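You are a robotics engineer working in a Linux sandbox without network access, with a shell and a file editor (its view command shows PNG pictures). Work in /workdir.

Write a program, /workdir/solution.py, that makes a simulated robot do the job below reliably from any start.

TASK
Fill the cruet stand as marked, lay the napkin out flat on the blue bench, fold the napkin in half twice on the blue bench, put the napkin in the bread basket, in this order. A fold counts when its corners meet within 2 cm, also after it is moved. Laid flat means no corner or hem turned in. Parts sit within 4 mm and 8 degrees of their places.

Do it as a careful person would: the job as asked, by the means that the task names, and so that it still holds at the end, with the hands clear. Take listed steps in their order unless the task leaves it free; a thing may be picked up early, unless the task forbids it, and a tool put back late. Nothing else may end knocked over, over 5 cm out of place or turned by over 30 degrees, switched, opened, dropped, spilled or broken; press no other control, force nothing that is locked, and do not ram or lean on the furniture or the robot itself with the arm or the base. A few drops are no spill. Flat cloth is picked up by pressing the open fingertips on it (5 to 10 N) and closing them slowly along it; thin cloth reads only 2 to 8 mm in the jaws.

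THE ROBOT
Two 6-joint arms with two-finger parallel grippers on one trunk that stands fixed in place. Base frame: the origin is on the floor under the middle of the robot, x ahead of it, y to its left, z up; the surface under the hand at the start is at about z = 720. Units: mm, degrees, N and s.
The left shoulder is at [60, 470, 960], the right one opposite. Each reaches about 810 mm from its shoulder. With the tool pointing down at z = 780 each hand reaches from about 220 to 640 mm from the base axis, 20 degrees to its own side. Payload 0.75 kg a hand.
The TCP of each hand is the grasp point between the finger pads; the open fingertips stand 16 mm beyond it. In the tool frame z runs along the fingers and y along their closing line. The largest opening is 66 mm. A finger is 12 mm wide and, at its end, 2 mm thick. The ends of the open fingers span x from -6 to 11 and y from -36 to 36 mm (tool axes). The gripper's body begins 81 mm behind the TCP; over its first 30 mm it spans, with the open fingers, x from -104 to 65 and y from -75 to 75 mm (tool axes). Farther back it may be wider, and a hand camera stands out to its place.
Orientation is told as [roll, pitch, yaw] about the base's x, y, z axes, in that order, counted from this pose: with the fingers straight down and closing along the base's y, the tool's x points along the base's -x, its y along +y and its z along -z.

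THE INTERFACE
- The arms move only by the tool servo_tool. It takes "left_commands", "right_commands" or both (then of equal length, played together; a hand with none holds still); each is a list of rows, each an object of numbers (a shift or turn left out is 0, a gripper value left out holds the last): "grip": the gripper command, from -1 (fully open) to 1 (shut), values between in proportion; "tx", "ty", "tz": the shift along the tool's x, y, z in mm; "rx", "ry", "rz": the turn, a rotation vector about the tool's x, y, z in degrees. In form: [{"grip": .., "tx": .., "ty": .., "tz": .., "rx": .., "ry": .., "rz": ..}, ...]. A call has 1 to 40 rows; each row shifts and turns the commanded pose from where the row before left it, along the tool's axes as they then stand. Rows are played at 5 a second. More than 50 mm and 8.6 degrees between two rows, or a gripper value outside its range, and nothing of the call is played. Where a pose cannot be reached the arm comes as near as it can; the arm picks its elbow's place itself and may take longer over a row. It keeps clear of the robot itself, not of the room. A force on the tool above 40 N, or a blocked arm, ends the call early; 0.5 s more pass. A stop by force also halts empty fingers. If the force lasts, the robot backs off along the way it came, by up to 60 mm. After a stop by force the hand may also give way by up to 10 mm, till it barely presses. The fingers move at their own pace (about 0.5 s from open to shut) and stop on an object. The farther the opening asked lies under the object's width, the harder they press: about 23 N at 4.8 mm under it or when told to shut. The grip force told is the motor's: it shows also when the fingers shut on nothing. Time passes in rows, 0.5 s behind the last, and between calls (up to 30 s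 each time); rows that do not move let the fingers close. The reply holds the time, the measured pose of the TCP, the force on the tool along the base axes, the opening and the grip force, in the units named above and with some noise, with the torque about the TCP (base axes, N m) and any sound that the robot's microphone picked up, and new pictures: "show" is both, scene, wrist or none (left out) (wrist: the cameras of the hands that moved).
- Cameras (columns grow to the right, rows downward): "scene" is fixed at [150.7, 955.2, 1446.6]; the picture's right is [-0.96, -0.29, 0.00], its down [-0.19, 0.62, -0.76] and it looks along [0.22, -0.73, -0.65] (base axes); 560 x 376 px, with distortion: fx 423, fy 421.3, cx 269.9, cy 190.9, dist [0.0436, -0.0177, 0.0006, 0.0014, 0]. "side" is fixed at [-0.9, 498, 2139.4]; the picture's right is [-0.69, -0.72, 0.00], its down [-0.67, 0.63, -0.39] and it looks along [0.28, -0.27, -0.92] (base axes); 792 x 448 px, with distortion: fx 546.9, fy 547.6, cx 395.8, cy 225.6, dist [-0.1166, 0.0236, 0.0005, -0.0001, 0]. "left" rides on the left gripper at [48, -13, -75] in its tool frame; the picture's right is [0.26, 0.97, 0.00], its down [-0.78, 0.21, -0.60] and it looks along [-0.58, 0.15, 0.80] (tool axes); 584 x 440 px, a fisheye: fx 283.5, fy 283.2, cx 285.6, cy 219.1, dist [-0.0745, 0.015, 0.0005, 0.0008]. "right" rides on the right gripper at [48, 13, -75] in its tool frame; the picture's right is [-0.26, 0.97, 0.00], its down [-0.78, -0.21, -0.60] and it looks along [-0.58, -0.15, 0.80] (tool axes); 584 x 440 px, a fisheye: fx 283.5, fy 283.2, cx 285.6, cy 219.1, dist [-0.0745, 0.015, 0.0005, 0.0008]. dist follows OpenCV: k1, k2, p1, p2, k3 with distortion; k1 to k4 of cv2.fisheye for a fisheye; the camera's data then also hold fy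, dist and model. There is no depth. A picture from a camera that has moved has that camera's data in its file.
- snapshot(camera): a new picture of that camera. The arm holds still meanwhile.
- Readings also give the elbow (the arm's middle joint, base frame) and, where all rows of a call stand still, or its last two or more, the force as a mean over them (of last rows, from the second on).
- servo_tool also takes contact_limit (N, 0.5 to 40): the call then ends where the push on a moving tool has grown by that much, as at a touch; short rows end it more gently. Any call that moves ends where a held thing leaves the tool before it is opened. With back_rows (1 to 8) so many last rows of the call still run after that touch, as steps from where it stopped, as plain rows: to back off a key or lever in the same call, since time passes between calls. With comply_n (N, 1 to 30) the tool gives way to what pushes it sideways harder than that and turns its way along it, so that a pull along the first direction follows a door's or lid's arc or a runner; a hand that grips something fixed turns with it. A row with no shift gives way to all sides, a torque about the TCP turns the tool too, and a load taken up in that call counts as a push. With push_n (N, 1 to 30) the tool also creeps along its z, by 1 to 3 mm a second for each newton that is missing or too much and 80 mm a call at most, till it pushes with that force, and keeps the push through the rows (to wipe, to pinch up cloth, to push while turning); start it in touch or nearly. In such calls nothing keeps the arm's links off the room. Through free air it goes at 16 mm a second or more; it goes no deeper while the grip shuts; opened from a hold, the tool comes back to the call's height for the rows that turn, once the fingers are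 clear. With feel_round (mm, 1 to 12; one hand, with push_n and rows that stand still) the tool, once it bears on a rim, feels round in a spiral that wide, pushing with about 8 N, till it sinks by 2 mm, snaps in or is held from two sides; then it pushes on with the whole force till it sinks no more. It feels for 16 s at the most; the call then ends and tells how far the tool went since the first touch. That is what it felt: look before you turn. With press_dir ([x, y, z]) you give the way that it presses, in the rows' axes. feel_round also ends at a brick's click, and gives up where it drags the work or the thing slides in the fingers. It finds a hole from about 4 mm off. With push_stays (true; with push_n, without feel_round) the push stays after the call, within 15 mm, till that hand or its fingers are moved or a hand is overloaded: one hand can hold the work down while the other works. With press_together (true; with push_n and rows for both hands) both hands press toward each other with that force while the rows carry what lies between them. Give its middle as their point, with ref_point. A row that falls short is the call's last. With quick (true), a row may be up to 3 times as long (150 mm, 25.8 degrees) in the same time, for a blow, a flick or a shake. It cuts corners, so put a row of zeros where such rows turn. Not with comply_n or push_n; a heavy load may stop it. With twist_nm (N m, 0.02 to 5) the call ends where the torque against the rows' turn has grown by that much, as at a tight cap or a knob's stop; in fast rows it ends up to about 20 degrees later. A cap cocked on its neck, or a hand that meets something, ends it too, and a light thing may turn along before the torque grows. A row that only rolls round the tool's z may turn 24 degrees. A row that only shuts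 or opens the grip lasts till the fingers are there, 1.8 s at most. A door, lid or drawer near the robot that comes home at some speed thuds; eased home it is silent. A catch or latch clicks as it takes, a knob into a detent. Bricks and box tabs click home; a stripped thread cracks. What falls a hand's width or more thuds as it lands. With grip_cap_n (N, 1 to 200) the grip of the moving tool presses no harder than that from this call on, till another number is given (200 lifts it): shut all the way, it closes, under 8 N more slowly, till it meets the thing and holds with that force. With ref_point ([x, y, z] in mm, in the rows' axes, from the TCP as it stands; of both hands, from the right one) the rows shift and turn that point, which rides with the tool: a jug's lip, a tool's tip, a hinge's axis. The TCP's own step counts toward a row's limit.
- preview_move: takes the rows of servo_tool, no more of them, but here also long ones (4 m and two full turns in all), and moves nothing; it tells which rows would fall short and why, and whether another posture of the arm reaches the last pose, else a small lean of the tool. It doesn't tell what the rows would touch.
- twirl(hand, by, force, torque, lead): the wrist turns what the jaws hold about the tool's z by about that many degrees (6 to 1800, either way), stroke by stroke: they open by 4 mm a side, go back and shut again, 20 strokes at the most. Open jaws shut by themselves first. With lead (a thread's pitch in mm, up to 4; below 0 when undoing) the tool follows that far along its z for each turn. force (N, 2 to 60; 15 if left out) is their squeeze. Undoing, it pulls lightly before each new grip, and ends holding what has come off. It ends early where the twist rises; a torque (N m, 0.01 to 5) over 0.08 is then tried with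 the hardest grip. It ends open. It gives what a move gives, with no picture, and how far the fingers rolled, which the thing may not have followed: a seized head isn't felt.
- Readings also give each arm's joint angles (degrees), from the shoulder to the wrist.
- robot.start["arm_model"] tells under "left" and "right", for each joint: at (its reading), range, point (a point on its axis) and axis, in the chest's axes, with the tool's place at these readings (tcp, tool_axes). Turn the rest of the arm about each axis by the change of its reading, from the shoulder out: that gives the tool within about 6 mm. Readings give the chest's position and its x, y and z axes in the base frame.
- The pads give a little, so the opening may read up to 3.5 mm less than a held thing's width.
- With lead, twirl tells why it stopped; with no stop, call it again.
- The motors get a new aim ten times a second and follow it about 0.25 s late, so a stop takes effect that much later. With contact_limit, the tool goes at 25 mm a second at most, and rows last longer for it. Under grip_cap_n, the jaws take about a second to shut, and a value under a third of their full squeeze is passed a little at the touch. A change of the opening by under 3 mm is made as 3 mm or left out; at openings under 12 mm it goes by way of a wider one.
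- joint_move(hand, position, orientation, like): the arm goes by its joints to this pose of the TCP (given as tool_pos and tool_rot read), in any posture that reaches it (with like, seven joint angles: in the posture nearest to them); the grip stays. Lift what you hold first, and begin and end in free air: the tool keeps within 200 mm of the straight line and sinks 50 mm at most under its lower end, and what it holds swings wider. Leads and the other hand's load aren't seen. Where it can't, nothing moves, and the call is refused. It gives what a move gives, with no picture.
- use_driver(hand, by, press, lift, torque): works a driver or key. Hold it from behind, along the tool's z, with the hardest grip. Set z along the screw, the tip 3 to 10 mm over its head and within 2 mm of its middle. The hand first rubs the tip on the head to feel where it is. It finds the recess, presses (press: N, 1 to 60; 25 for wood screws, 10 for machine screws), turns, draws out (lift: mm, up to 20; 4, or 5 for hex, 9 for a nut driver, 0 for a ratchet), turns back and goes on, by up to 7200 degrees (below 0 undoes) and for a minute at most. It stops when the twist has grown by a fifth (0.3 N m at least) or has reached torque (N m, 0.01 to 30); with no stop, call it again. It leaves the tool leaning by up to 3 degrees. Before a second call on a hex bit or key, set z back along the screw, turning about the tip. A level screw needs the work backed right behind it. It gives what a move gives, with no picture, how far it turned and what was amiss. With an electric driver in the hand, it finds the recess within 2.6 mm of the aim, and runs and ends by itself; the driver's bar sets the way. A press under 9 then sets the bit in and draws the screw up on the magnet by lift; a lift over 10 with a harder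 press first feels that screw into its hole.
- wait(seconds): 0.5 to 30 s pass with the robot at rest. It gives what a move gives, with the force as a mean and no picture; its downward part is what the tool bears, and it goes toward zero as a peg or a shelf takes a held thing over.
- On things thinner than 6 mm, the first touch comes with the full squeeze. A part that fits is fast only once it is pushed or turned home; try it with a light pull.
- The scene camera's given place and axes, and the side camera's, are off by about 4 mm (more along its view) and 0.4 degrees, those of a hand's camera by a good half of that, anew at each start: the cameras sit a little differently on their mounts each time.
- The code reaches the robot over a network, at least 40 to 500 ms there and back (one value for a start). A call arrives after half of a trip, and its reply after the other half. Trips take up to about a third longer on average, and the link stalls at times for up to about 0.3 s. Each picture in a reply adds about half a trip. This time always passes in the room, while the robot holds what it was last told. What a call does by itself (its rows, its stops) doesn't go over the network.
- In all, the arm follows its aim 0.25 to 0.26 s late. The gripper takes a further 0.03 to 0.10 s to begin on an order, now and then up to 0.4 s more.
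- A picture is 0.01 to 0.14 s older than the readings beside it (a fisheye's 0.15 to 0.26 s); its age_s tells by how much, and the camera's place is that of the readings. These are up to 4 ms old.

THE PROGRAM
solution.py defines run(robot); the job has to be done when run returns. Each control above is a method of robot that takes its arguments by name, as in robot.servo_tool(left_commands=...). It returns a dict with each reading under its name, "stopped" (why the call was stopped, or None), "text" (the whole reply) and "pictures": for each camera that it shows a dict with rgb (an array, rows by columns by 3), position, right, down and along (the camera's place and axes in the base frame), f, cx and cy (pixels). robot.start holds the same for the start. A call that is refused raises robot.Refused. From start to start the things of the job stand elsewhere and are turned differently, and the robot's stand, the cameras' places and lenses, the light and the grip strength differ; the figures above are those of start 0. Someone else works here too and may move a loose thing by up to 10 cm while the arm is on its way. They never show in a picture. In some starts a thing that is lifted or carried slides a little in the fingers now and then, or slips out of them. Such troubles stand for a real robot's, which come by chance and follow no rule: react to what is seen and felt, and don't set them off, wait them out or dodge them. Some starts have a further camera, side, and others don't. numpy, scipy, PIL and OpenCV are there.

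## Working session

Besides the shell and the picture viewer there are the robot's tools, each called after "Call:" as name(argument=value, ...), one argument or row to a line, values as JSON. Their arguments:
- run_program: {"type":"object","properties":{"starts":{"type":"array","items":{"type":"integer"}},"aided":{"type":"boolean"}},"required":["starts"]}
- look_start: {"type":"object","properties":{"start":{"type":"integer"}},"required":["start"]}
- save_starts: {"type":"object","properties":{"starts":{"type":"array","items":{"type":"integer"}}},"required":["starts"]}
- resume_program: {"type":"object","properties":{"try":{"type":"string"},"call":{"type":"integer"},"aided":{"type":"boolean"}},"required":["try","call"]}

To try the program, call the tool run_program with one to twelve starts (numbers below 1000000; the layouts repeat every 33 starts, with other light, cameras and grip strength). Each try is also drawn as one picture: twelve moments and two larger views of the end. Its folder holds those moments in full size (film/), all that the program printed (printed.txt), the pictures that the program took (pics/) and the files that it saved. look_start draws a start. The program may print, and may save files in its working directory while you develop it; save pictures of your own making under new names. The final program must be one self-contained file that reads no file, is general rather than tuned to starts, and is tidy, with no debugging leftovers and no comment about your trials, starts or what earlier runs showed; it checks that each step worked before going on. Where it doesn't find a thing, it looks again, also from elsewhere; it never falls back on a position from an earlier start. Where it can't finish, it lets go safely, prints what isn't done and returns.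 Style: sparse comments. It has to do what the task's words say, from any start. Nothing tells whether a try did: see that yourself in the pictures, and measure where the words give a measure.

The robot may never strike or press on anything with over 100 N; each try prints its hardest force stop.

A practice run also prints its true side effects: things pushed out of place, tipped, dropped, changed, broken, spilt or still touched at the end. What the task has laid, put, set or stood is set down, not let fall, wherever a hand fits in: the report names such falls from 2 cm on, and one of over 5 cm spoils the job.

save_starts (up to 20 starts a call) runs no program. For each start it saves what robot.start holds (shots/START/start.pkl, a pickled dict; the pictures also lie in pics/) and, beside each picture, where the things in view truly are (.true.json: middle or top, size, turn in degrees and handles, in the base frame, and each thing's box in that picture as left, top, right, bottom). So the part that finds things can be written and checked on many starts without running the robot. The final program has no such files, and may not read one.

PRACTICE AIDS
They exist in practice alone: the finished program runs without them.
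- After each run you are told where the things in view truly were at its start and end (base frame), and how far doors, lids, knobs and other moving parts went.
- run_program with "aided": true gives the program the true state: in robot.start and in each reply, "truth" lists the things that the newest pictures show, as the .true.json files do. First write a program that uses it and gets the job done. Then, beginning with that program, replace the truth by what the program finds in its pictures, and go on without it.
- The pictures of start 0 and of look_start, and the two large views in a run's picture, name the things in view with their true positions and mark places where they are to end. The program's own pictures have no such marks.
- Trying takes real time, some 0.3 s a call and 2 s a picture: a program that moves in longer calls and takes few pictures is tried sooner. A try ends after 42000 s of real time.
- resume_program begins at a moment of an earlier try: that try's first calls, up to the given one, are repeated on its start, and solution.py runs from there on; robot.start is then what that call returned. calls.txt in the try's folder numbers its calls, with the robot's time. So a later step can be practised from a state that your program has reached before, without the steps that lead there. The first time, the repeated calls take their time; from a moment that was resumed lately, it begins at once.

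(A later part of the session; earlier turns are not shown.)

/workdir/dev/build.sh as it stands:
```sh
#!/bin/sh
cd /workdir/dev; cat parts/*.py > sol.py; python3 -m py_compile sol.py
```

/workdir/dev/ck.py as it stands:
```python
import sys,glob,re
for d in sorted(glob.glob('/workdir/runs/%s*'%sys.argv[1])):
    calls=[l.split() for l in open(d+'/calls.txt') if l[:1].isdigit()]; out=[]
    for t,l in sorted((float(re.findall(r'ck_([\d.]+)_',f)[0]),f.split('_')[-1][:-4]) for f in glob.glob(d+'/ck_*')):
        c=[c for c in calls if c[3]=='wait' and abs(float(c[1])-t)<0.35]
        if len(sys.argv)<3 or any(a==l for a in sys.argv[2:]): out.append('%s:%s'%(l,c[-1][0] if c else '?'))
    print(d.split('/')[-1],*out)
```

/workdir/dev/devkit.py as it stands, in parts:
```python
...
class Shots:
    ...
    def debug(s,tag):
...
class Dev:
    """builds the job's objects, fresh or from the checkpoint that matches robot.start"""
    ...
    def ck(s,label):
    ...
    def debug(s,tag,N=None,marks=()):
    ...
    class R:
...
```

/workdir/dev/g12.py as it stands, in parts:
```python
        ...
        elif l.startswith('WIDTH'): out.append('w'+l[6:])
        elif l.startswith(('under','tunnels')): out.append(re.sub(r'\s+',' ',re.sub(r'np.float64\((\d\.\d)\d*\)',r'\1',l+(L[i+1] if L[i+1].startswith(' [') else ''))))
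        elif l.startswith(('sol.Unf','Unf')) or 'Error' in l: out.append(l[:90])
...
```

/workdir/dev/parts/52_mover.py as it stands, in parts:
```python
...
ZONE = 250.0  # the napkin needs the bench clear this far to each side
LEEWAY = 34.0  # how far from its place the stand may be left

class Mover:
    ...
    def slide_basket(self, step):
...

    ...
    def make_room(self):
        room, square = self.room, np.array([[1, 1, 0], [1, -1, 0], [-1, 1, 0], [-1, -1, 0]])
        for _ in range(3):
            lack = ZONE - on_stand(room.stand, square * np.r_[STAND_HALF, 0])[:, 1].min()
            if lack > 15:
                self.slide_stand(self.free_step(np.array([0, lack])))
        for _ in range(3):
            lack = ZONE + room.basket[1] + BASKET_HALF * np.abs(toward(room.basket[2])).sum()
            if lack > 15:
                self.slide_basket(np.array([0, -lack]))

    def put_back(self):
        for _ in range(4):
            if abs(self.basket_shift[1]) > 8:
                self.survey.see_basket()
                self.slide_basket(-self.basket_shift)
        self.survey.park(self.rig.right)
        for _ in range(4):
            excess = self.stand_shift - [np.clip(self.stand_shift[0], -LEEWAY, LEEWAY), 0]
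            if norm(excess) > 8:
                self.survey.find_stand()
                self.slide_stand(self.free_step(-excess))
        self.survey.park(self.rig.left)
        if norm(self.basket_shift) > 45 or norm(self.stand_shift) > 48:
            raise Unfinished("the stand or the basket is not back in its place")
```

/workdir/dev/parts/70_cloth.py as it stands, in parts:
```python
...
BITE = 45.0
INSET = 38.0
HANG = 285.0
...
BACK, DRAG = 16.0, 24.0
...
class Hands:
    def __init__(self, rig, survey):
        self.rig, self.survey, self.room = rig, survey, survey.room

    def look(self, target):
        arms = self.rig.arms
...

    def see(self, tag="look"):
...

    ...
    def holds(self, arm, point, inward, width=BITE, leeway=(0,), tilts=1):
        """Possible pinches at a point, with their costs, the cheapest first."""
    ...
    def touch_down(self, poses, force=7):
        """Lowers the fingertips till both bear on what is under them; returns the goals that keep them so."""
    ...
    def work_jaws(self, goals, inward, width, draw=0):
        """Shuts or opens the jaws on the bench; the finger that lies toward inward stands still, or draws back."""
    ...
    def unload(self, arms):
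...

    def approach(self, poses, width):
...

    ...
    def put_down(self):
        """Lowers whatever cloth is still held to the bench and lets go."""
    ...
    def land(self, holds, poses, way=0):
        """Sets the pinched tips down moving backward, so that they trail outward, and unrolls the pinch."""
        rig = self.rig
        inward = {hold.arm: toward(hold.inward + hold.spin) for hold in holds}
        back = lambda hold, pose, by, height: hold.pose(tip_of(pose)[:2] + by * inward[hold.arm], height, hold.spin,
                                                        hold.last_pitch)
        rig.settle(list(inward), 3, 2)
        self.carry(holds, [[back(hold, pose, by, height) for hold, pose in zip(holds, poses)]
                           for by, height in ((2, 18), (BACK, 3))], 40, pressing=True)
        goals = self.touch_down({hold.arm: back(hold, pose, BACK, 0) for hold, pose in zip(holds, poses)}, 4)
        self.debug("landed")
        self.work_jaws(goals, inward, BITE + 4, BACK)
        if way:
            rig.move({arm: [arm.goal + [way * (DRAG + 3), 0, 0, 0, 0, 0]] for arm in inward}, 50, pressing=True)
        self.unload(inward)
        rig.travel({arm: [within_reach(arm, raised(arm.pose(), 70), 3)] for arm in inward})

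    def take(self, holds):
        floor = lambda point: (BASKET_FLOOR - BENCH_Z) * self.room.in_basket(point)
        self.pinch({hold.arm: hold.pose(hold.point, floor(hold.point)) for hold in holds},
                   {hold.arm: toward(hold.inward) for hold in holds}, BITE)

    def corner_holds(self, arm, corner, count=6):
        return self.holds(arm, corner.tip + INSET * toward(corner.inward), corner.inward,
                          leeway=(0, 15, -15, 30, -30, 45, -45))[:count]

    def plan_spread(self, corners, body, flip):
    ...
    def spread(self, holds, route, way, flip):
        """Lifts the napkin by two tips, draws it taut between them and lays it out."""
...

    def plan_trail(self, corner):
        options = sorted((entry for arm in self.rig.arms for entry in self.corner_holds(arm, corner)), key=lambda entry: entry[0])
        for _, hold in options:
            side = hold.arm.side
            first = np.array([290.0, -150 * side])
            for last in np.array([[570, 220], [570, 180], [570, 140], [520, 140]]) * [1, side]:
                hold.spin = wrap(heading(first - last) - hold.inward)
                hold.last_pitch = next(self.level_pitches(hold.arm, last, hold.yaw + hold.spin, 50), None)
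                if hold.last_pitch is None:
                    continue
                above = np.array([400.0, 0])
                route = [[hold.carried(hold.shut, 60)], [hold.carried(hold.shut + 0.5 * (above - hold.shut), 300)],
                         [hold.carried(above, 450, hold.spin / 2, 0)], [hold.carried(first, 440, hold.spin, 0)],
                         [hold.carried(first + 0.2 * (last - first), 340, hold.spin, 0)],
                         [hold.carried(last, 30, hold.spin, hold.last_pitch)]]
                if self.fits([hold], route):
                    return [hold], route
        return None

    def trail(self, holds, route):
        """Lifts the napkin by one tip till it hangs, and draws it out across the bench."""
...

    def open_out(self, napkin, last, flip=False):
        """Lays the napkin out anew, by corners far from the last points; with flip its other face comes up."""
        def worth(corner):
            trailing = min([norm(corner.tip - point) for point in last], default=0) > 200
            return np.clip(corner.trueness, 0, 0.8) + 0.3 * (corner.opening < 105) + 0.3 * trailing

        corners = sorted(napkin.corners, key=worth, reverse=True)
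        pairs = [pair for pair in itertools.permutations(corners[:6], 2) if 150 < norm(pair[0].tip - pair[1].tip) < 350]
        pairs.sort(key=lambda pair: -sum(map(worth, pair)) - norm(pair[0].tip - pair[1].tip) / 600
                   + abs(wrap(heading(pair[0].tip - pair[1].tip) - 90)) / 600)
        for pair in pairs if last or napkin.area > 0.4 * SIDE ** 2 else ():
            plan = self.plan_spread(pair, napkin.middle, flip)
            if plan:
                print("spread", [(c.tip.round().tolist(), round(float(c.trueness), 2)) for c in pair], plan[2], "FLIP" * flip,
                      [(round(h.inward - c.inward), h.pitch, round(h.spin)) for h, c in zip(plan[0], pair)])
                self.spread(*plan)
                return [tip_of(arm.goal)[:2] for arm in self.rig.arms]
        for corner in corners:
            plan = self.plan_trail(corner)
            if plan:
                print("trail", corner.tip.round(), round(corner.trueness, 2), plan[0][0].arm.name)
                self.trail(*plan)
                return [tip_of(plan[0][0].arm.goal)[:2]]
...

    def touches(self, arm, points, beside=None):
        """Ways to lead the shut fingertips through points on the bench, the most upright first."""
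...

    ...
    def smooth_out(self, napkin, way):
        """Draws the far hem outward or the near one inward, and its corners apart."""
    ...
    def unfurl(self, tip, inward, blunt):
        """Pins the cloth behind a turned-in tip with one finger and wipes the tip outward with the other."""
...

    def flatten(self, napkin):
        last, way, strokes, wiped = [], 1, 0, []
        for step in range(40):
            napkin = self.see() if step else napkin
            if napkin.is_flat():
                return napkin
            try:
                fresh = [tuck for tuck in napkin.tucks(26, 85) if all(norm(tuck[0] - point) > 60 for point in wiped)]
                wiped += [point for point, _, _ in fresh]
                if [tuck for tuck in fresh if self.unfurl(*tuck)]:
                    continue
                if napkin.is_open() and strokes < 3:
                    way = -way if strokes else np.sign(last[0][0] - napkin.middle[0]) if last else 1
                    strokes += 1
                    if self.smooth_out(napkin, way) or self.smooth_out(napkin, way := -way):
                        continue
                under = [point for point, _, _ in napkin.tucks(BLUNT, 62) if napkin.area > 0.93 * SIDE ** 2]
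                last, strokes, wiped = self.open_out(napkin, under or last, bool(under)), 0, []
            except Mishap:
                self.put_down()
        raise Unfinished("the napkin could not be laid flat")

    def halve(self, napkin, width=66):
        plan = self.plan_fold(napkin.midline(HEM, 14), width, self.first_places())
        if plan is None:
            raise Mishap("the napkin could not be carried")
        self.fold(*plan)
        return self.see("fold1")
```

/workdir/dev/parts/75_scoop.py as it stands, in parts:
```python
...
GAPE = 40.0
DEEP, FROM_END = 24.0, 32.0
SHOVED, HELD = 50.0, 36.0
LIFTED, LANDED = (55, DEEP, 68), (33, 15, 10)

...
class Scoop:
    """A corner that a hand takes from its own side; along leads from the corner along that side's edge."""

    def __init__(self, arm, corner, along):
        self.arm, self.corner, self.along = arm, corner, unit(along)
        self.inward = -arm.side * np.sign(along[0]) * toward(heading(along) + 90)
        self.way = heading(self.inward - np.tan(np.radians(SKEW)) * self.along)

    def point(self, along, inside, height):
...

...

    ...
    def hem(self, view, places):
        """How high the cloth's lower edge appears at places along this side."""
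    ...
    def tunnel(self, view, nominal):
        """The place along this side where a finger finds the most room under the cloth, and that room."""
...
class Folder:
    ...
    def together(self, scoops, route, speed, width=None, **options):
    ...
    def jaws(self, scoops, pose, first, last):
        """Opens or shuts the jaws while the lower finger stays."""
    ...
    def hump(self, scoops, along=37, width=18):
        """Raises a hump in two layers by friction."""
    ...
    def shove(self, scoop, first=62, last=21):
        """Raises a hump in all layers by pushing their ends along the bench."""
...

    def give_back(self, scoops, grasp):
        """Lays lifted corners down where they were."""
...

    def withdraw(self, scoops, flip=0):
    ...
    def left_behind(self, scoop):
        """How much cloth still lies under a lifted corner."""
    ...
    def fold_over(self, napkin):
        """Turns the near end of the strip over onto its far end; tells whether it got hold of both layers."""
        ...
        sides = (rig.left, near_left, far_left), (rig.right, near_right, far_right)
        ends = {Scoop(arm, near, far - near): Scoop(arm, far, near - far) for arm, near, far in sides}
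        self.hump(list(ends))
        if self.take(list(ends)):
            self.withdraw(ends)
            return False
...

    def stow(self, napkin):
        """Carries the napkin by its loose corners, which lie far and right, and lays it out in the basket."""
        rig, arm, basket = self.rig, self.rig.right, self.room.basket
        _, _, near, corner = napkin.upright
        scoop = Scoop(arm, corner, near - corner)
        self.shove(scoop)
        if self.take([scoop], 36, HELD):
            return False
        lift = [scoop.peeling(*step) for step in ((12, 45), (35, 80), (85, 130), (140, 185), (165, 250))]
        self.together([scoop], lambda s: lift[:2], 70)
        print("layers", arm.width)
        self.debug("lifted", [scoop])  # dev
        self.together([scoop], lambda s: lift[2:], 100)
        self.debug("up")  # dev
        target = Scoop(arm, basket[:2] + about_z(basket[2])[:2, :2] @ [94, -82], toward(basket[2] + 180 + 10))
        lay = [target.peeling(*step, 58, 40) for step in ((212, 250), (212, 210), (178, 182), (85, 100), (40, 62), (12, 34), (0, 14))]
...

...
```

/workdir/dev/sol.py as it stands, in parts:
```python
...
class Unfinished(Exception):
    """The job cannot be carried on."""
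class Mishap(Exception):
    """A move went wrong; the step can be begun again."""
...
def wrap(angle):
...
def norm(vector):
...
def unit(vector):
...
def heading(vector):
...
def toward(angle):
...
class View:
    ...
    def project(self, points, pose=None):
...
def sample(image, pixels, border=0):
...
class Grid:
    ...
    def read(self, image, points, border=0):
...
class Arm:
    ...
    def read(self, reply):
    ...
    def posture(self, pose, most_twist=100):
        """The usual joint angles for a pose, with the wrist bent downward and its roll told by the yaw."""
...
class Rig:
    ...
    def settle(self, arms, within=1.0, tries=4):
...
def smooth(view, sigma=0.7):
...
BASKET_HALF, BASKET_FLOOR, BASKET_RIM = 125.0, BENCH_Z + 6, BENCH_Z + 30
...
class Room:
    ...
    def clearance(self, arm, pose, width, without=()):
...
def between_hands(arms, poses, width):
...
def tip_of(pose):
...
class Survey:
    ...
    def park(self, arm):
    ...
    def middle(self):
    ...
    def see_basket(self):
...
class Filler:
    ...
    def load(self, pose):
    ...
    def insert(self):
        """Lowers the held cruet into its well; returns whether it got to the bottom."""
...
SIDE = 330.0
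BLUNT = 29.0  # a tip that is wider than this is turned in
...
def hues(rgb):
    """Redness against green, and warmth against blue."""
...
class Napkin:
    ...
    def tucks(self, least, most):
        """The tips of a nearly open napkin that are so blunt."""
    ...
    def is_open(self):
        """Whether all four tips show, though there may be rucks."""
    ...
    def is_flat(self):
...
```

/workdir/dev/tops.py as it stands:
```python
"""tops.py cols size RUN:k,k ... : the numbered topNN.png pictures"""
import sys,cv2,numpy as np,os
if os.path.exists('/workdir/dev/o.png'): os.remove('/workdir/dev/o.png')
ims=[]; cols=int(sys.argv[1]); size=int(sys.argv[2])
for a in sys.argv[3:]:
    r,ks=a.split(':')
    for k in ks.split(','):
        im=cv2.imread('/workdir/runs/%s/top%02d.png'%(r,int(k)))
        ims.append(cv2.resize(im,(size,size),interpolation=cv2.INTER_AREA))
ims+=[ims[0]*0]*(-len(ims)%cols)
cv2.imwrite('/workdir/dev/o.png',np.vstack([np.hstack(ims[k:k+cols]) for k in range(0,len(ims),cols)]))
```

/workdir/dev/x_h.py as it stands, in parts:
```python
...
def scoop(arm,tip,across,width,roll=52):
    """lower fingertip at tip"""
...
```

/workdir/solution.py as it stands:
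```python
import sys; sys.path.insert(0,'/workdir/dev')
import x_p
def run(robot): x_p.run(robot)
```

View /workdir/dev/o.png

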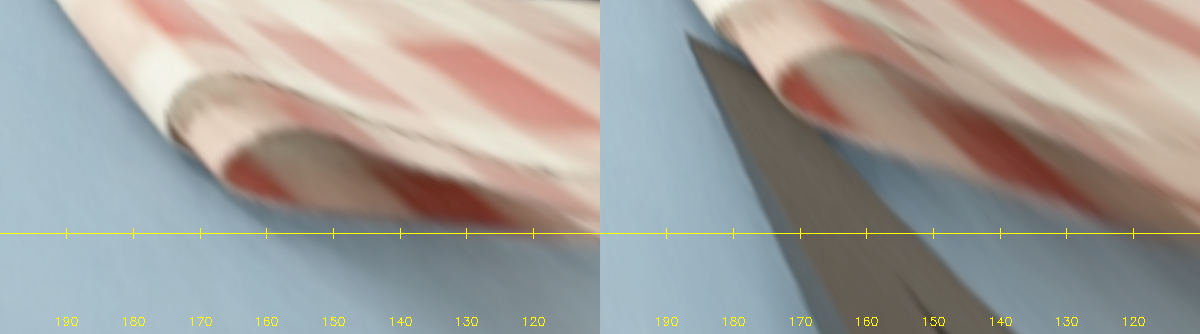

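```bash
cd /workdir/dev; python3 tops.py 6 250 093_start22:21,22,23,24,25,26,27,28,29,30,31 093_start27:22,23,24,25,29,30; cd ../runs; grep -v "^lags\|^OFF\|   seen" 093_start22/out.txt | sed -n '/pic20 /,/pic29 /p' | sed 's/array//g; s/np.float64//g' | cut -c1-150;  grep -v "^lags\|^OFF\|   seen" 093_start27/out.txt | sed -n '/pic23 /,/pic25 /p' | sed 's/array//g' | cut -c1-150
```

```text
 815 pic20 fold2 [[598, -76, 1], [578, -64, 2], [590, -58, 1], [588, -57, 9]] 0.25 top 47 gaps [23, 19, 13, 22, 14, 8]
trail [428. -75.] 0.45 right
pinch [(1.4, ([462.5, -43.8, 726.2]))]
 864 pic21 look [[424, 0, 6], [408, -43, 1], [489, -134, 16], [545, -156, 10]] 0.3 top 45 gaps [46, 60]
spread [([422.0, -1.0], 0.73), ([613.0, -278.0], -0.09)] 1  [(-15, -24, -55), (0, 0, -11)]
pinch [(2.3, ([424.5, -49.1, 724.8])), (2.2, ([ 558.7, -245.8,  722.4]))]
span 263.0 [2.2, 2.2]
 921 pic22 look [[627, 157, 4], [585, 150, 1], [478, -127, 1], [601, -48, 1]] 0.33 top 35 gaps [42]
spread [([625.0, 155.0], 0.62), ([474.0, -125.0], 0.38)] -1  [(0, -24, 72), (0, 0, 4)]
pinch [(0.0, ([600.5, 102. , 724.6])), (2.0, ([511.7, -93.3, 728.4]))]
lost None [0.0, 2.0]
 955 pic23 look [[583, 114, 6], [558, 86, 1], [375, -121, 1], [574, -85, 1]] 0.4 top 41 gaps [37]
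spread [([585.0, 113.0], 0.67), ([371.0, -122.0], 0.12)] -1  [(0, -24, 67), (0, 0, 27)]
pinch [(1.9, ([562.4,  63.5, 726.1])), (2.2, ([ 425.9, -106.3,  724.5]))]
span 331.0 [1.9, 2.2]
1011 pic24 look [[285, 180, 5], [473, -52, 1], [251, -189, 1], [509, -44, 5]] 0.46 top 27 gaps [36]
spread [([285.0, 179.0], -0.09), ([508.0, -47.0], 0.72)] 1  [(0, 0, -85), (0, -6, -37)]
pinch [(2.2, ([325.1, 131.7, 723.6])), (3.0, ([449.4, -43.2, 725.4]))]
span 243.0 [2.2, 3.0]
1060 pic25 look [[623, 121, 1], [595, -122, 1], [321, -141, 8], [639, -154, 4]] 0.49 top 27 gaps [54]
spread [([319.0, -141.0], -0.0), ([636.0, -158.0], 0.67)] -1  [(0, -30, -58), (0, -18, -90)]
pinch [(1.9, ([ 375.1, -130.1,  731.1])), (2.8, ([ 594.7, -117.4,  724.5]))]
span 244.0 [1.9, 2.8]
1111 pic26 look [[523, -157, 1], [271, -101, 2], [229, 173, 5], [248, -138, 2]] 0.48 top 28 gaps [44]
spread [([229.0, 171.0], 0.28), ([245.0, -136.0], 0.29)] -1  [(0, 6, 4), (0, 0, 2)]
pinch [(2.2, ([269.7, 127.4, 725.8])), (2.4, ([290.2, -94.9, 724.9]))]
span 245.0 [2.2, 2.4]
1163 pic27 look [[535, -193, 2], [268, -115, 1], [260, 153, 1], [239, -156, 3]] 0.49 top 27 gaps [50]
spread [([260.0, 149.0], 0.29), ([237.0, -156.0], 0.45)] -1  [(0, 0, 7), (0, 0, 5)]
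pinch [(1.9, ([298.5, 102.6, 721.7])), (2.3, ([ 281.4, -116.1,  722.2]))]
span 243.0 [1.9, 2.3]
1215 pic28 look [[529, -173, 1], [267, -114, 3], [233, 167, 4], [240, -151, 3]] 0.48 top 27 gaps [45]
spread [([233.0, 168.0], 0.16), ([237.0, -150.0], 0.28)] -1  [(0, 0, 14), (0, 0, 6)]
pinch [(2.0, ([264.3, 116.5, 723.9])), (2.4, ([ 281.2, -112.8,  724.3]))]
span 253.0 [2.2, 2.4]
1266 pic29 look [[523, -180, 4], [262, -122, 1], [243, 164, 1], [247, -154, 2]] 0.47 top 27 gaps [35]
1096 pic23 look [[448, -161, 1], [453, -151, 5], [526, -83, 3], [452, -152, 13]] 0.23 top 32 gaps [11, 99, 15, 8]
trail [527. -84.] 0.26 right
pinch [(0.0, ([ 557.2, -135.2,  728.6]))]
lost None [0.0]
1130 pic24 look [[446, -159, 1], [452, -149, 7], [525, -75, 3], [452, -149, 12]] 0.24 top 30 gaps [12, 15, 5]
trail [526. -77.] 0.49 right
pinch [(0.0, ([ 547.6, -134.2,  725.9]))]
lost None [0.0]
1165 pic25 look [[446, -158, 1], [453, -149, 9], [525, -74, 3], [452, -149, 13]] 0.25 top 30 gaps [13, 15, 4]
```

View /workdir/dev/o.png

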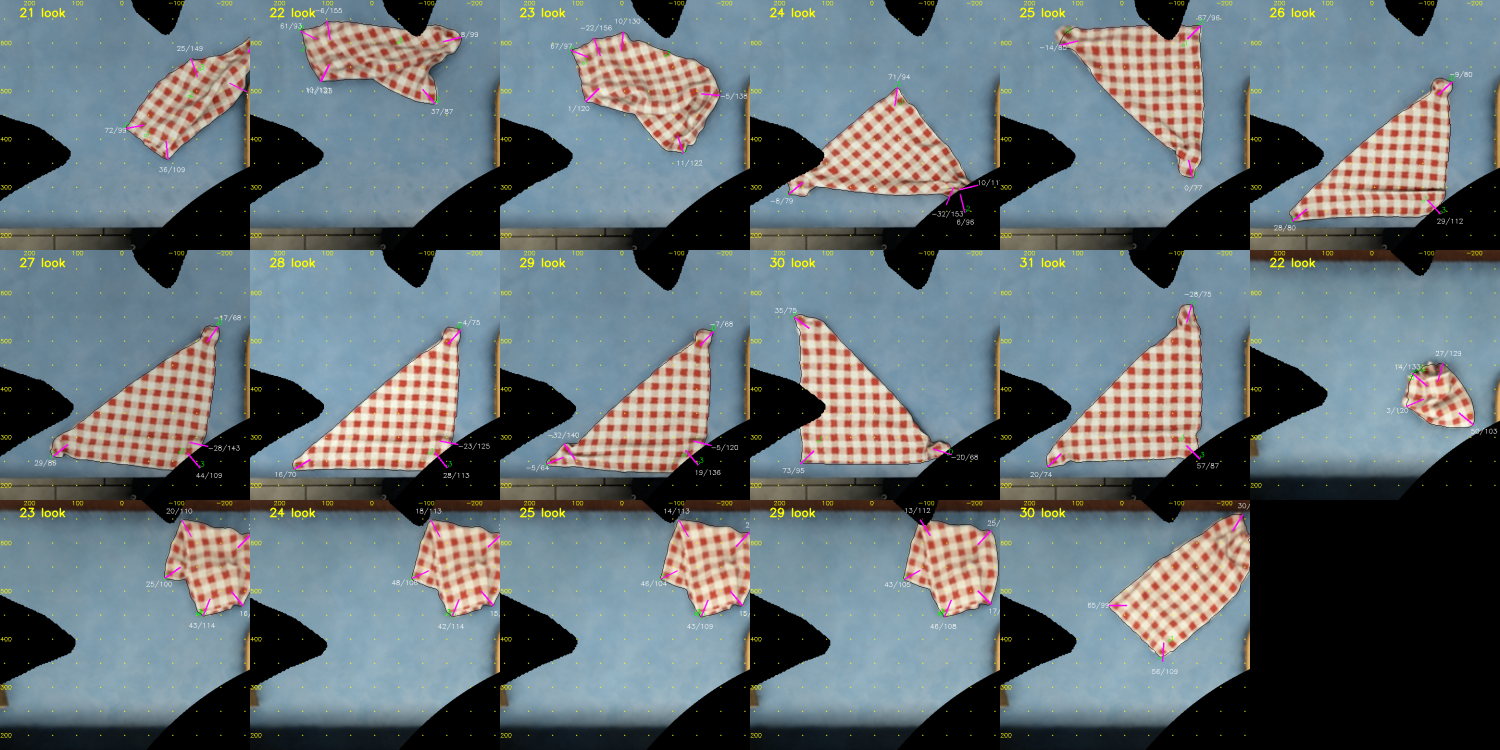

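```bash
cd /workdir/dev; cp -r parts parts_093 2>/dev/null; python3 - <<'EOF'
import re
def sub(f,a,b,n=1):
    s=open(f).read(); assert a in s,(f,a); open(f,'w').write(s.replace(a,b,n))
f='parts/75_scoop.py'; s=open(f).read()
# drop shove
s=re.sub(r'    def shoving\(self.*?\n\n(?=    def peeling)','',s,flags=re.S)
s=re.sub(r'    def shove\(self.*?\n\n(?=    def take)','',s,flags=re.S)
s=s.replace('SHOVED, HELD = 50.0, 36.0','HELD = 34.0').replace('LIFTED, LANDED = (55, DEEP, 68), (33, 15, 10)','LIFTED, LANDED = (55, DEEP, 68), (29, 19, 10)')
a=s.index('    def take(self'); b=s.index('    def give_back')
s=s[:a]+'''    def feel_bench(self, scoops, along):
        """Sets the lower fingers down beside the cloth; returns the heights at which they touch."""
        self.together(scoops, lambda s: [s.pose(along, -14, 20, GAPE), s.pose(along, -14, 5, GAPE)], 120, GAPE)
        self.rig.settle([scoop.arm for scoop in scoops], 1.5, 3)
        self.together(scoops, lambda s: [s.pose(along, -14, -4, GAPE)], 20, pressing=True)
        return {scoop: scoop.height() for scoop in scoops}

    def slide_in(self, floors, places, steps):
        """Leads the lower fingers under the cloth, just clear of the bench."""
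        for back, inside, height in [(0, -14, 3), (0, -12, 1)] + steps:
            self.together(floors, lambda s: [s.pose(places[s] - back, inside, floors[s] + height, GAPE)], 40, pressing=True)

    def clamp(self, scoops, along):
        self.together(scoops, lambda s: [s.pose(along, DEEP, 16, GAPE)], 50)
        self.rig.settle([scoop.arm for scoop in scoops], 2, 2)
        self.jaws(scoops, lambda s, width: s.pose(along, DEEP, 16, width), GAPE, 0)
        print("clamp", [scoop.arm.width for scoop in scoops])  # dev

    def take_end(self, creased, open_):
        """Clamps both corners of the strip's end, one under its crease and one through a hump."""
        scoops, nominal = [creased, open_], 46
        self.together([creased], lambda s: [s.pose(nominal, -60, 200, 0, -45, 46)], 220, GAPE)
        self.hump([open_])
        self.together(scoops, lambda s: [s.pose(nominal, -5, 65, 0, -45, 46)], 120)
        floors = self.feel_bench(scoops, nominal)
        self.debug("before%d" % nominal, scoops)  # dev
        place, room = open_.tunnel(self.rig.look(open_.arm), nominal)
        print("tunnels", place, room)  # dev
        if room < 2.5 or abs(place - nominal) > 24:
            self.together(scoops, lambda s: [s.pose(nominal, -18, 20, GAPE), s.pose(nominal, -20, 70, 0, -45, 46)], 120)
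            return False
        self.slide_in(floors, {creased: FROM_END + 8, open_: place + 2},
                      [(1, -6, 0.5), (2, 0, 0.5), (3, 6, 0.5), (4, 13, 2), (6, DEEP, 6)])
        self.clamp(scoops, FROM_END)
        self.debug("clamped", scoops)  # dev
        return True

    def pin(self, scoop, length):
        """Holds the folded napkin down with the left hand's fingertips."""
        rig, arm = self.rig, self.rig.left
        beside = [scoop.pose(along, DEEP, 6, GAPE) for along in (length, length / 2)]
        for _, hold in self.hands.holds(arm, scoop.point(length - 55, 112, 0)[:2], heading(scoop.along), 50, (0, 30, -30), 9):
            pose = hold.pose(hold.point, 4)
            if min(between_hands(rig.arms, (pose, other), 50) for other in beside) > 15:
                print("pin", pose)  # dev
                self.hands.approach({arm: pose}, 50)
                rig.settle([arm], 2, 2)
                self.hands.touch_down({arm: pose}, 5)
                return
        raise Mishap("the napkin lies out of the left hand's reach")

    def take_stack(self, scoop, length):
        """Gets under all layers at the crease, slides along the hems and clamps the loose corners."""
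        left = self.rig.left
        self.pin(scoop, length)
        self.together([scoop], lambda s: [s.pose(length, -30, 195, GAPE), s.pose(length, -20, 65, GAPE)], 200, GAPE)
        self.slide_in(self.feel_bench([scoop], length), {scoop: length},
                      [(0, -6, 0.5), (1, 0, 0.5), (3, 6, 0.5), (6, 12, 0.7), (14, 18, 2), (28, 21, 4)])
        self.debug("under", [scoop])  # dev
        self.together([scoop], lambda s: [s.pose(90, 22, 6, GAPE), s.pose(50, 22, 7, GAPE)], 50)
        self.clamp([scoop], HELD)
        self.hands.unload([left])
        self.survey.park(left)

'''+s[b:]
s=s.replace('''        self.hump(list(ends))
        if self.take(list(ends)):
''','''        if not self.take_end(*ends):
''')
s=s.replace('''        self.shove(scoop)
        if self.take([scoop], 36, HELD):
            return False
''','''        self.take_stack(scoop, norm(near - corner))
''').replace('''        print("layers", arm.width)
        self.debug("lifted", [scoop])  # dev
''','''        under = self.left_behind(scoop)
        print("layers", arm.width, under)  # dev
        self.debug("lifted", [scoop])  # dev
        if under > 0.3 or arm.width < 0.6:
            self.together([scoop], lambda s: lift[:1], 70)
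            self.give_back([scoop], HELD)
            self.withdraw([scoop])
            return False
''')
open(f,'w').write(s)

f='parts/52_mover.py'
sub(f,'''            lack = ZONE + room.basket[1] + BASKET_HALF * np.abs(toward(room.basket[2])).sum()
            if lack > 15:
                self.slide_basket(np.array([0, -lack]))''','''            reach = room.basket[1] + BASKET_HALF * np.abs(toward(room.basket[2])).sum()
            step = np.array([max(BASKET_OUT - room.basket[0], 0), min(-ZONE - reach, 0)])
            if norm(step) > 15:
                self.slide_basket(step)''')
sub(f,'LEEWAY =','BASKET_OUT = 390.0  # nearer than this, the hand cannot lay the napkin in\nLEEWAY =')
sub(f,'abs(self.basket_shift[1]) > 8','norm(self.basket_shift) > 10')

f='parts/70_cloth.py'
sub(f,'''        self.work_jaws(goals, inward, BITE + 4, BACK)''','''        self.work_jaws(goals, inward, min(holds[0].width + 4, 66), BACK)''')
sub(f,'''for hold in holds}, BITE)''','''for hold in holds}, holds[0].width)''')
sub(f,'''        return self.holds(arm, corner.tip + INSET * toward(corner.inward), corner.inward,
                          leeway=(0, 15, -15, 30, -30, 45, -45))[:count]''','''        point = corner.tip + (INSET + self.width / 2) * toward(corner.inward)
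        return self.holds(arm, point, corner.inward, self.width, (0, 15, -15, 30, -30, 45, -45))[:count]''')
sub(f,'INSET = 38.0','INSET = 15.5')
sub(f,'''self.rig, self.survey, self.room = rig, survey, survey.room
''','''self.rig, self.survey, self.room = rig, survey, survey.room
        self.width, self.chance = BITE, np.random.default_rng(0)
''')
sub(f,'def plan_trail(self, corner):','def plan_trail(self, corner, twist):')
sub(f,'hold.spin = wrap(heading(first - last) - hold.inward)','hold.spin = wrap(heading(first - last) - hold.inward + twist)')
s=open(f).read(); a=s.index('    def open_out(self'); b=s.index('    def touches(self')
s=s[:a]+'''    def open_out(self, napkin, last, flip=False, twist=0, daring=0):
        """Lays the napkin out anew, by corners far from the last points.

        With flip its other face comes up; with a twist it is laid on its edge, so that a fold falls open.
        """
        def worth(corner):
            trailing = min([norm(corner.tip - point) for point in last], default=0) > 200
            usual = np.clip(corner.trueness, 0, 0.8) + 0.3 * (corner.opening < 105) + 0.3 * trailing
            return (1 - corner.opening / 100 if twist else usual) + daring * self.chance.random()

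        worths = {corner: worth(corner) for corner in napkin.corners}
        corners = sorted(worths, key=worths.get, reverse=True)
        pairs = [(a, b) for a, b in itertools.permutations(corners[:6], 2) if 150 < norm(a.tip - b.tip) < 350]
        pairs.sort(key=lambda pair: -sum(map(worths.get, pair)) - norm(pair[0].tip - pair[1].tip) / 600
                   + abs(wrap(heading(pair[0].tip - pair[1].tip) - 90)) / 600)
        for pair in pairs if not twist and (last or napkin.area > 0.4 * SIDE ** 2) else ():
            plan = self.plan_spread(pair, napkin.middle, flip)
            if plan:
                print("spread", [(c.tip.round().tolist(), round(float(c.trueness), 2)) for c in pair], plan[2], "FLIP" * flip, self.width)  # dev
                self.spread(*plan)
                return [tip_of(arm.goal)[:2] for arm in self.rig.arms]
        for corner, turned in itertools.product(corners, (twist, -twist) if twist else (0,)):
            plan = self.plan_trail(corner, turned)
            if plan:
                print("trail", corner.tip.round(), round(corner.trueness, 2), plan[0][0].arm.name, turned, self.width)  # dev
                self.trail(*plan)
                return [tip_of(plan[0][0].arm.goal)[:2]]
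        raise Unfinished("the napkin lies where it cannot be picked up")

'''+s[b:]
a=s.index('    def flatten(self'); b=s.index('    def halve(self')
s=s[:a]+'''    def flatten(self, napkin):
        last, way, strokes, wiped, areas, misses = [], 1, 0, [], [], 0
        for step in range(60):
            napkin = self.see() if step else napkin
            if napkin.is_flat():
                return napkin
            try:
                fresh = [tuck for tuck in napkin.tucks(26, 85) if all(norm(tuck[0] - point) > 60 for point in wiped)]
                wiped += [point for point, _, _ in fresh]
                if [tuck for tuck in fresh if self.unfurl(*tuck)]:
                    continue
                if napkin.is_open() and strokes < 3:
                    way = -way if strokes else np.sign(last[0][0] - napkin.middle[0]) if last else 1
                    strokes += 1
                    if self.smooth_out(napkin, way) or self.smooth_out(napkin, way := -way):
                        continue
                under = [point for point, _, _ in napkin.tucks(BLUNT, 62) if napkin.area > 0.93 * SIDE ** 2]
                areas.append(napkin.area / SIDE ** 2)
                stuck = len(areas) > 2 and areas[-1] < min(0.7, areas[-3] + 0.1)
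                self.width = (BITE, 66, 56)[misses % 3]
                last = self.open_out(napkin, under or last, bool(under), stuck * self.chance.choice((90, -90)),
                                     0.3 * stuck + 0.3 * (misses // 2))
                strokes, wiped, misses, areas = 0, [], 0, [] if stuck else areas
            except Mishap:
                self.put_down()
                misses, areas = misses + 1, areas[:-1]
        raise Unfinished("the napkin could not be laid flat")

'''+s[b:]
open(f,'w').write(s)
EOF
./build.sh
cat > r3.py <<'EOF'
import sys,glob; sys.path.insert(0,'/workdir/dev')
from devkit import *
for f in ['093_start19/scoop15','093_start19/scoop31','093_start27/scoop21']:
    tag,v,s=pickle.load(open('/workdir/runs/%s.pkl'%f,'rb'))
    points=[s.point(a,i,2) for a in range(12,41,2) for i in range(10,37,2)]
    print(f,tag,np.mean(hues(sample(smooth(v,1),v.project(points)))[1]>0))
EOF
python3 r3.py
cat > x_q.py <<'EOF'
from devkit import *
def run(robot):
    D=Dev(robot); g,S,H,K,J=D.g,D.S,D.H,D.K,D.J; D.zooms=True; D.says=('laid','up','over','half')
    S.park(g.left); S.see_basket(); D.M.make_room(); print(D.room.basket); D.ck(D.label)
    N=H.see(D.label[:5])
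    if D.label.startswith('fold1'):
        if not K.fold_over(N): H.see('fold1'); return
        N=H.see('fold2')
    print(J.stow(N)[1])
EOF
sed -i 's/x_p/x_q/g' ../solution.py
```

```text
093_start19/scoop15 lifted 0.6952380952380952
093_start19/scoop31 lifted 0.4523809523809524
093_start27/scoop21 lifted 0.0
```

Call:
resume_program(
  try="093_start27",
  call=599,
  aided=true,
)

```text
start 27: the program ran to its end; ended at 1030 s after 122 calls; force stops 0; side effects: cs basket was pushed out of place; picture: runs/095_start27/film.png
truly, at the start (base frame, mm): cruet stand middle [307.0, 286.0, 798.0], turned -78.0 degrees; oil flask middle [570.0, 380.0, 783.0], turned -72.0 degrees; vinegar flask middle [462.0, 343.0, 783.0], turned -129.0 degrees; salt shaker middle [309.0, 455.0, 752.0], turned -59.0 degrees; pepper shaker middle [531.0, 202.0, 752.0], turned -9.0 degrees; toothpick pot middle [460.0, 206.0, 753.0], turned -160.0 degrees; napkin middle [415.0, 15.0, 739.0], its own corners [[348.0, 22.0, 725.0], [397.0, -86.0, 723.0], [497.0, 70.0, 743.0], [385.0, 121.0, 722.0]], 27% lying open; blue bench top [390.0, 10.0, 720.0], turned -90.0 degrees; bread basket top [305.0, -310.0, 726.0], turned -90.0 degrees; bread basket middle [305.0, -310.0, 735.0], turned -90.0 degrees
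truly, at the end (base frame, mm): cruet stand middle [308.0, 342.0, 798.0], turned -77.0 degrees; oil flask middle [325.0, 389.0, 791.0], turned -118.0 degrees; vinegar flask middle [344.0, 305.0, 791.0], turned -49.0 degrees; salt shaker middle [259.0, 389.0, 760.0], turned -100.0 degrees; pepper shaker middle [286.0, 280.0, 760.0], turned 14.0 degrees; toothpick pot middle [272.0, 334.0, 761.0], turned -107.0 degrees; napkin middle [518.0, 20.0, 725.0], its own corners [[611.0, -48.0, 722.0], [600.0, -52.0, 722.0], [609.0, -40.0, 722.0], [594.0, -49.0, 735.0]], 24% lying open; blue bench top [390.0, 10.0, 720.0], turned -90.0 degrees; bread basket top [395.0, -377.0, 726.0], turned -89.0 degrees; bread basket middle [395.0, -377.0, 735.0], turned -89.0 degrees
draw 11.7 [86.7  0. ]
[ 391.9 -378.2    0. ]
 887 pic0 fold1 [[272, -75, 2], [600, -47, 4], [604, -43, 4], [276, -75, 1]] 0.47 top 23 gaps [5, 4]
   seen 0.479 [337. 159. 337. 152.]  [5. 7. 1. 3.] [5. 4.] [14, 17, 20, 15] [154. 159.]
tunnels 38.0 6.0
clamp [1.6, 2.1]
under [np.float64(0.0), np.float64(0.0)]
 944 laid [[593, -46, 27], [595, -53, 6], [601, -46, 4], [593, -41, 29]] 0.24 top 29 gaps [22, 24, 9, 5, 26, 26]
 961 pic7 fold2 [[602, -51, 4], [595, -53, 4], [601, -46, 3], [595, -48, 13]] 0.24 top 29 gaps [7, 5, 9, 11, 10, 11]
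   seen 0.249 [168. 157. 173. 165.]  [ 8.  3. 14.  7.] [9. 3.] [21, 16, 22, 16] 
pin [480.5  47.3 742.9   0.    6.   95.6]
clamp [2.5]
layers 2.5 1.0
1027 pic10 fold2 [[612, -48, 2], [601, -52, 2], [610, -40, 2], [595, -49, 15]] 0.24 top 29 gaps [11, 8, 14, 21, 14, 21]
   seen 0.248 [165. 161. 177. 159.]  [ 8.  6. 13.  9.] [10.  3.] [21, 17, 34, 17] 
False
```

```bash
cd /workdir/dev; python3 tops.py 4 370 095_start27:0,1,2,3,4,7,8,9,10
```

```text
(no output)
```

View /workdir/dev/o.png

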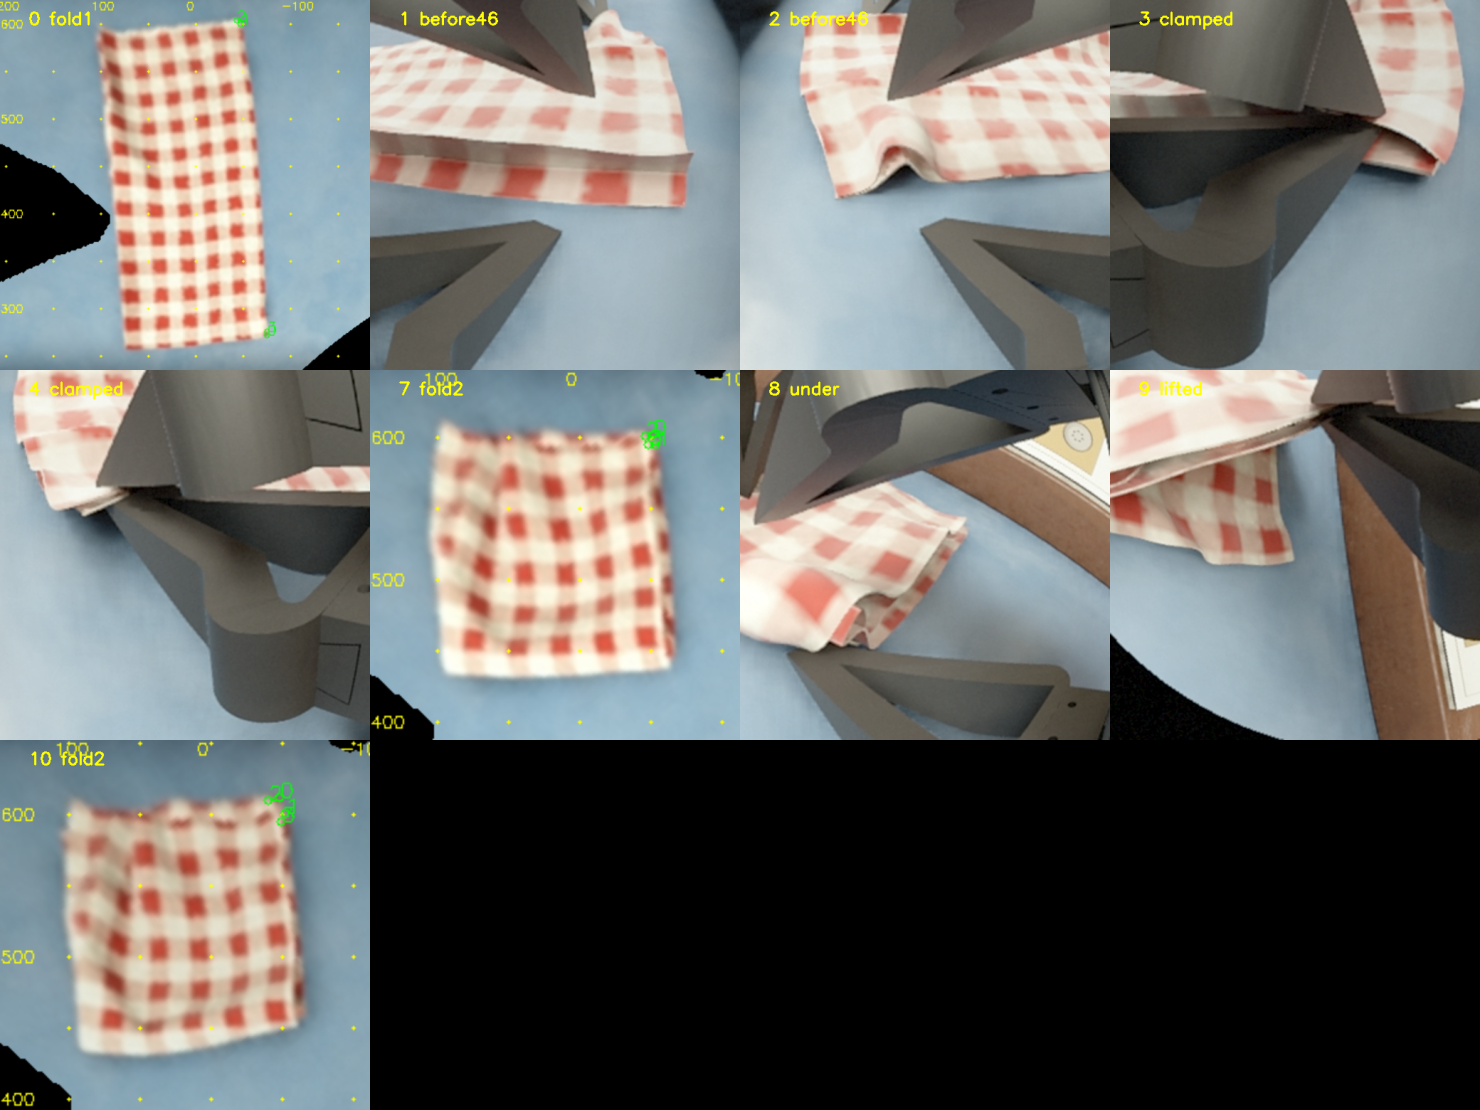

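```bash
cd /workdir/dev; python3 - <<'EOF'
f='parts/75_scoop.py'; s=open(f).read()
s=s.replace('''    """A corner that a hand takes from its own side; along leads from the corner along that side's edge."""

    def __init__(self, arm, corner, along):
        self.arm, self.corner, self.along = arm, corner, unit(along)
        self.inward = -arm.side * np.sign(along[0]) * toward(heading(along) + 90)
''','''    """An edge that a hand takes from outside; along leads from a corner along it."""

    def __init__(self, arm, corner, along, middle):
        self.arm, self.corner, self.along = arm, corner, unit(along)
        across = toward(heading(along) + 90)
        self.inward = across * np.sign(across @ (middle - corner))
''')
a=s.index('    def pin(self'); b=s.index('    def give_back')
s=s[:a]+'''    def take_stack(self, crease, hems, length):
        """One hand lifts the crease; the other gets under all layers there and slides on to the loose corners."""
        entry = length - 32
        self.together([crease], lambda s: [s.pose(BY_CREASE, -30, 195, GAPE), s.pose(BY_CREASE, -20, 65, GAPE)], 200, GAPE)
        self.together([hems], lambda s: [s.pose(entry, -40, 195, GAPE), s.pose(entry, -25, 65, GAPE)], 200, GAPE)
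        self.slide_in(self.feel_bench([crease], BY_CREASE), {crease: BY_CREASE - 6}, [(-back, *rest) for back, *rest in ENTRY])
        self.clamp([crease], BY_CREASE)
        self.debug("crease", [crease])  # dev
        self.together([crease], lambda s: [s.pose(BY_CREASE, DEEP + 3, 28)], 50)
        floors = self.feel_bench([hems], entry)
        print("hem", hems.hem(self.rig.look(hems.arm), np.arange(length - 80, length, 8.0)))  # dev
        self.debug("raised", [hems])  # dev
        self.slide_in(floors, {hems: entry}, ENTRY)
        self.debug("under", [hems])  # dev
        self.together([crease], lambda s: [s.pose(BY_CREASE, DEEP, 10)], 50)
        self.together([hems], lambda s: [s.pose(50, DEEP, 7, GAPE)], 50)
        self.clamp([hems], HELD)
        self.jaws([crease], lambda s, width: s.pose(BY_CREASE, DEEP, 9, width), 0, 20)
        self.together([crease], lambda s: [s.pose(BY_CREASE, -14, 9, 20), s.pose(BY_CREASE, -25, 70, 20),
                                           s.pose(BY_CREASE + 60, -25, 200, 20)], 70)
        self.survey.park(crease.arm)

'''+s[b:]
s=s.replace('''{creased: FROM_END + 8, open_: place + 2},
                      [(1, -6, 0.5), (2, 0, 0.5), (3, 6, 0.5), (4, 13, 2), (6, DEEP, 6)])''','''{creased: FROM_END + 8, open_: place + 2}, ENTRY)''')
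s=s.replace('HELD = 34.0','HELD, BY_CREASE = 34.0, 55.0\nENTRY = [(1, -6, 0.5), (2, 0, 0.5), (3, 6, 0.5), (4, 13, 2), (6, DEEP, 6)]  # toward the corner, inward, up')
s=s.replace('[(-back, *rest) for back, *rest in ENTRY]','ENTRY').replace('{crease: BY_CREASE - 6}','{crease: BY_CREASE + 6}')
s=s.replace('ends = {Scoop(arm, near, far - near): Scoop(arm, far, near - far) for arm, near, far in sides}','''ends = {Scoop(arm, near, far - near, napkin.middle): Scoop(arm, far, near - far, napkin.middle)
                for arm, near, far in sides}''')
s=s.replace('''        _, _, near, corner = napkin.upright
        scoop = Scoop(arm, corner, near - corner)
        self.take_stack(scoop, norm(near - corner))
''','''        _, near_left, near, corner = napkin.upright
        scoop = Scoop(arm, corner, near - corner, napkin.middle)
        self.take_stack(Scoop(rig.left, near, near_left - near, napkin.middle), scoop, norm(near - corner))
''').replace('toward(basket[2] + 180 + 10))','toward(basket[2] + 180 + 10), basket[:2])')
open(f,'w').write(s)
EOF
./build.sh; cat > r1.py <<'EOF'
import sys,glob; sys.path.insert(0,'/workdir/dev')
from devkit import *
d=pickle.load(open(glob.glob('/workdir/runs/095_start27/ck_*fold2.7.pkl')[0],'rb')); L,R=d['arms']; room=d['room']
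for bx,by in ((435,-70),(410,-90),(440,-40)):
    B=np.array([bx,by]); m=B+82
    c=Scoop(L,B,np.array([0,1.]),m); h=Scoop(R,B+[165,0],np.array([-1.,0]),m)
    for p in (c.pose(55,-30,195,40),c.pose(55,-14,0,40),c.pose(55,24,16,0),c.pose(115,-25,200,20)):
        q,sp=L.posture(p); print(p,q,round(sp),round(room.clearance(L,p,40)),[round(between_hands((L,R),(p,o),40)) for o in (h.pose(133,-25,65,40),h.pose(133,-14,0,40),h.pose(127,24,6,40))])
    print([R.posture(p)[0] for p in (h.pose(133,-40,195,40),h.pose(133,-14,0,40))])
EOF
python3 r1.py; python3 ck.py 095
```

```text
[404.7 -14.9 940.6 -52.    0.   72. ] [ 66.1  31.2  82.5 -59.8  44.2 176.7] -2 143 [70, 93, 68]
[420.7 -14.9 745.6 -52.    0.   72. ] [ 64.4  54.5  81.4 -87.2  35.9 210. ] -35 11 [61, 27, 18]
[447.  -11.1 745.9 -52.    0.   72. ] [ 61.5  55.7  78.5 -86.6  34.  206.8] -32 11 [46, 22, -2]
[403.9  47.  937.7 -52.    0.   72. ] [ 62.8  21.9  98.9 -67.3  38.3 184.4] -9 141 [127, 140, 108]
[array([ 33.2,  20.1, 101.7,  61.2,  32.8,   0.8]), array([ 36.2,  47.6,  98.8, 103. ,  29.8, -45.6])]
[379.7 -34.9 940.6 -52.    0.   72. ] [ 69.8  32.8  79.6 -59.1  47.7 177.6] -3 127 [70, 93, 68]
[395.7 -34.9 745.6 -52.    0.   72. ] [ 68.   55.6  78.7 -82.9  38.6 207.9] -33 11 [61, 27, 18]
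[422.  -31.1 745.9 -52.    0.   72. ] [ 65.1  56.6  76.3 -82.7  36.7 205.1] -30 11 [46, 22, -2]
[378.9  27.  937.7 -52.    0.   72. ] [ 67.   23.1  96.9 -66.1  41.9 185.6] -11 124 [127, 140, 108]
[array([ 32.6,  15.1, 109.6,  65.2,  32.3,  -4.5]), array([ 35.8,  44.5, 107. , 110. ,  32. , -54.3])]
[409.7  15.1 940.6 -52.    0.   72. ] [ 64.   26.8  90.  -62.8  41.  179.4] -4 147 [70, 93, 68]
[425.7  15.1 745.6 -52.    0.   72. ] [ 62.2  51.3  88.9 -95.3  34.5 217.9] -43 11 [61, 27, 18]
[452.   18.9 745.9 -52.    0.   72. ] [ 59.2  52.5  86.  -95.1  32.4 215. ] -40 11 [46, 22, -2]
[408.9  77.  937.7 -52.    0.   72. ] [ 60.2  18.1 105.  -70.5  35.4 186.7] -12 144 [127, 140, 108]
[array([36.3, 23.4, 96.3, 58.2, 31.2,  6.2]), array([ 39.1,  49.9,  92.9, 100.3,  27.1, -39.8])]
095_start27 fold1.12:617 fold1.0:623 fold2.7:677 fold2.10:721
```

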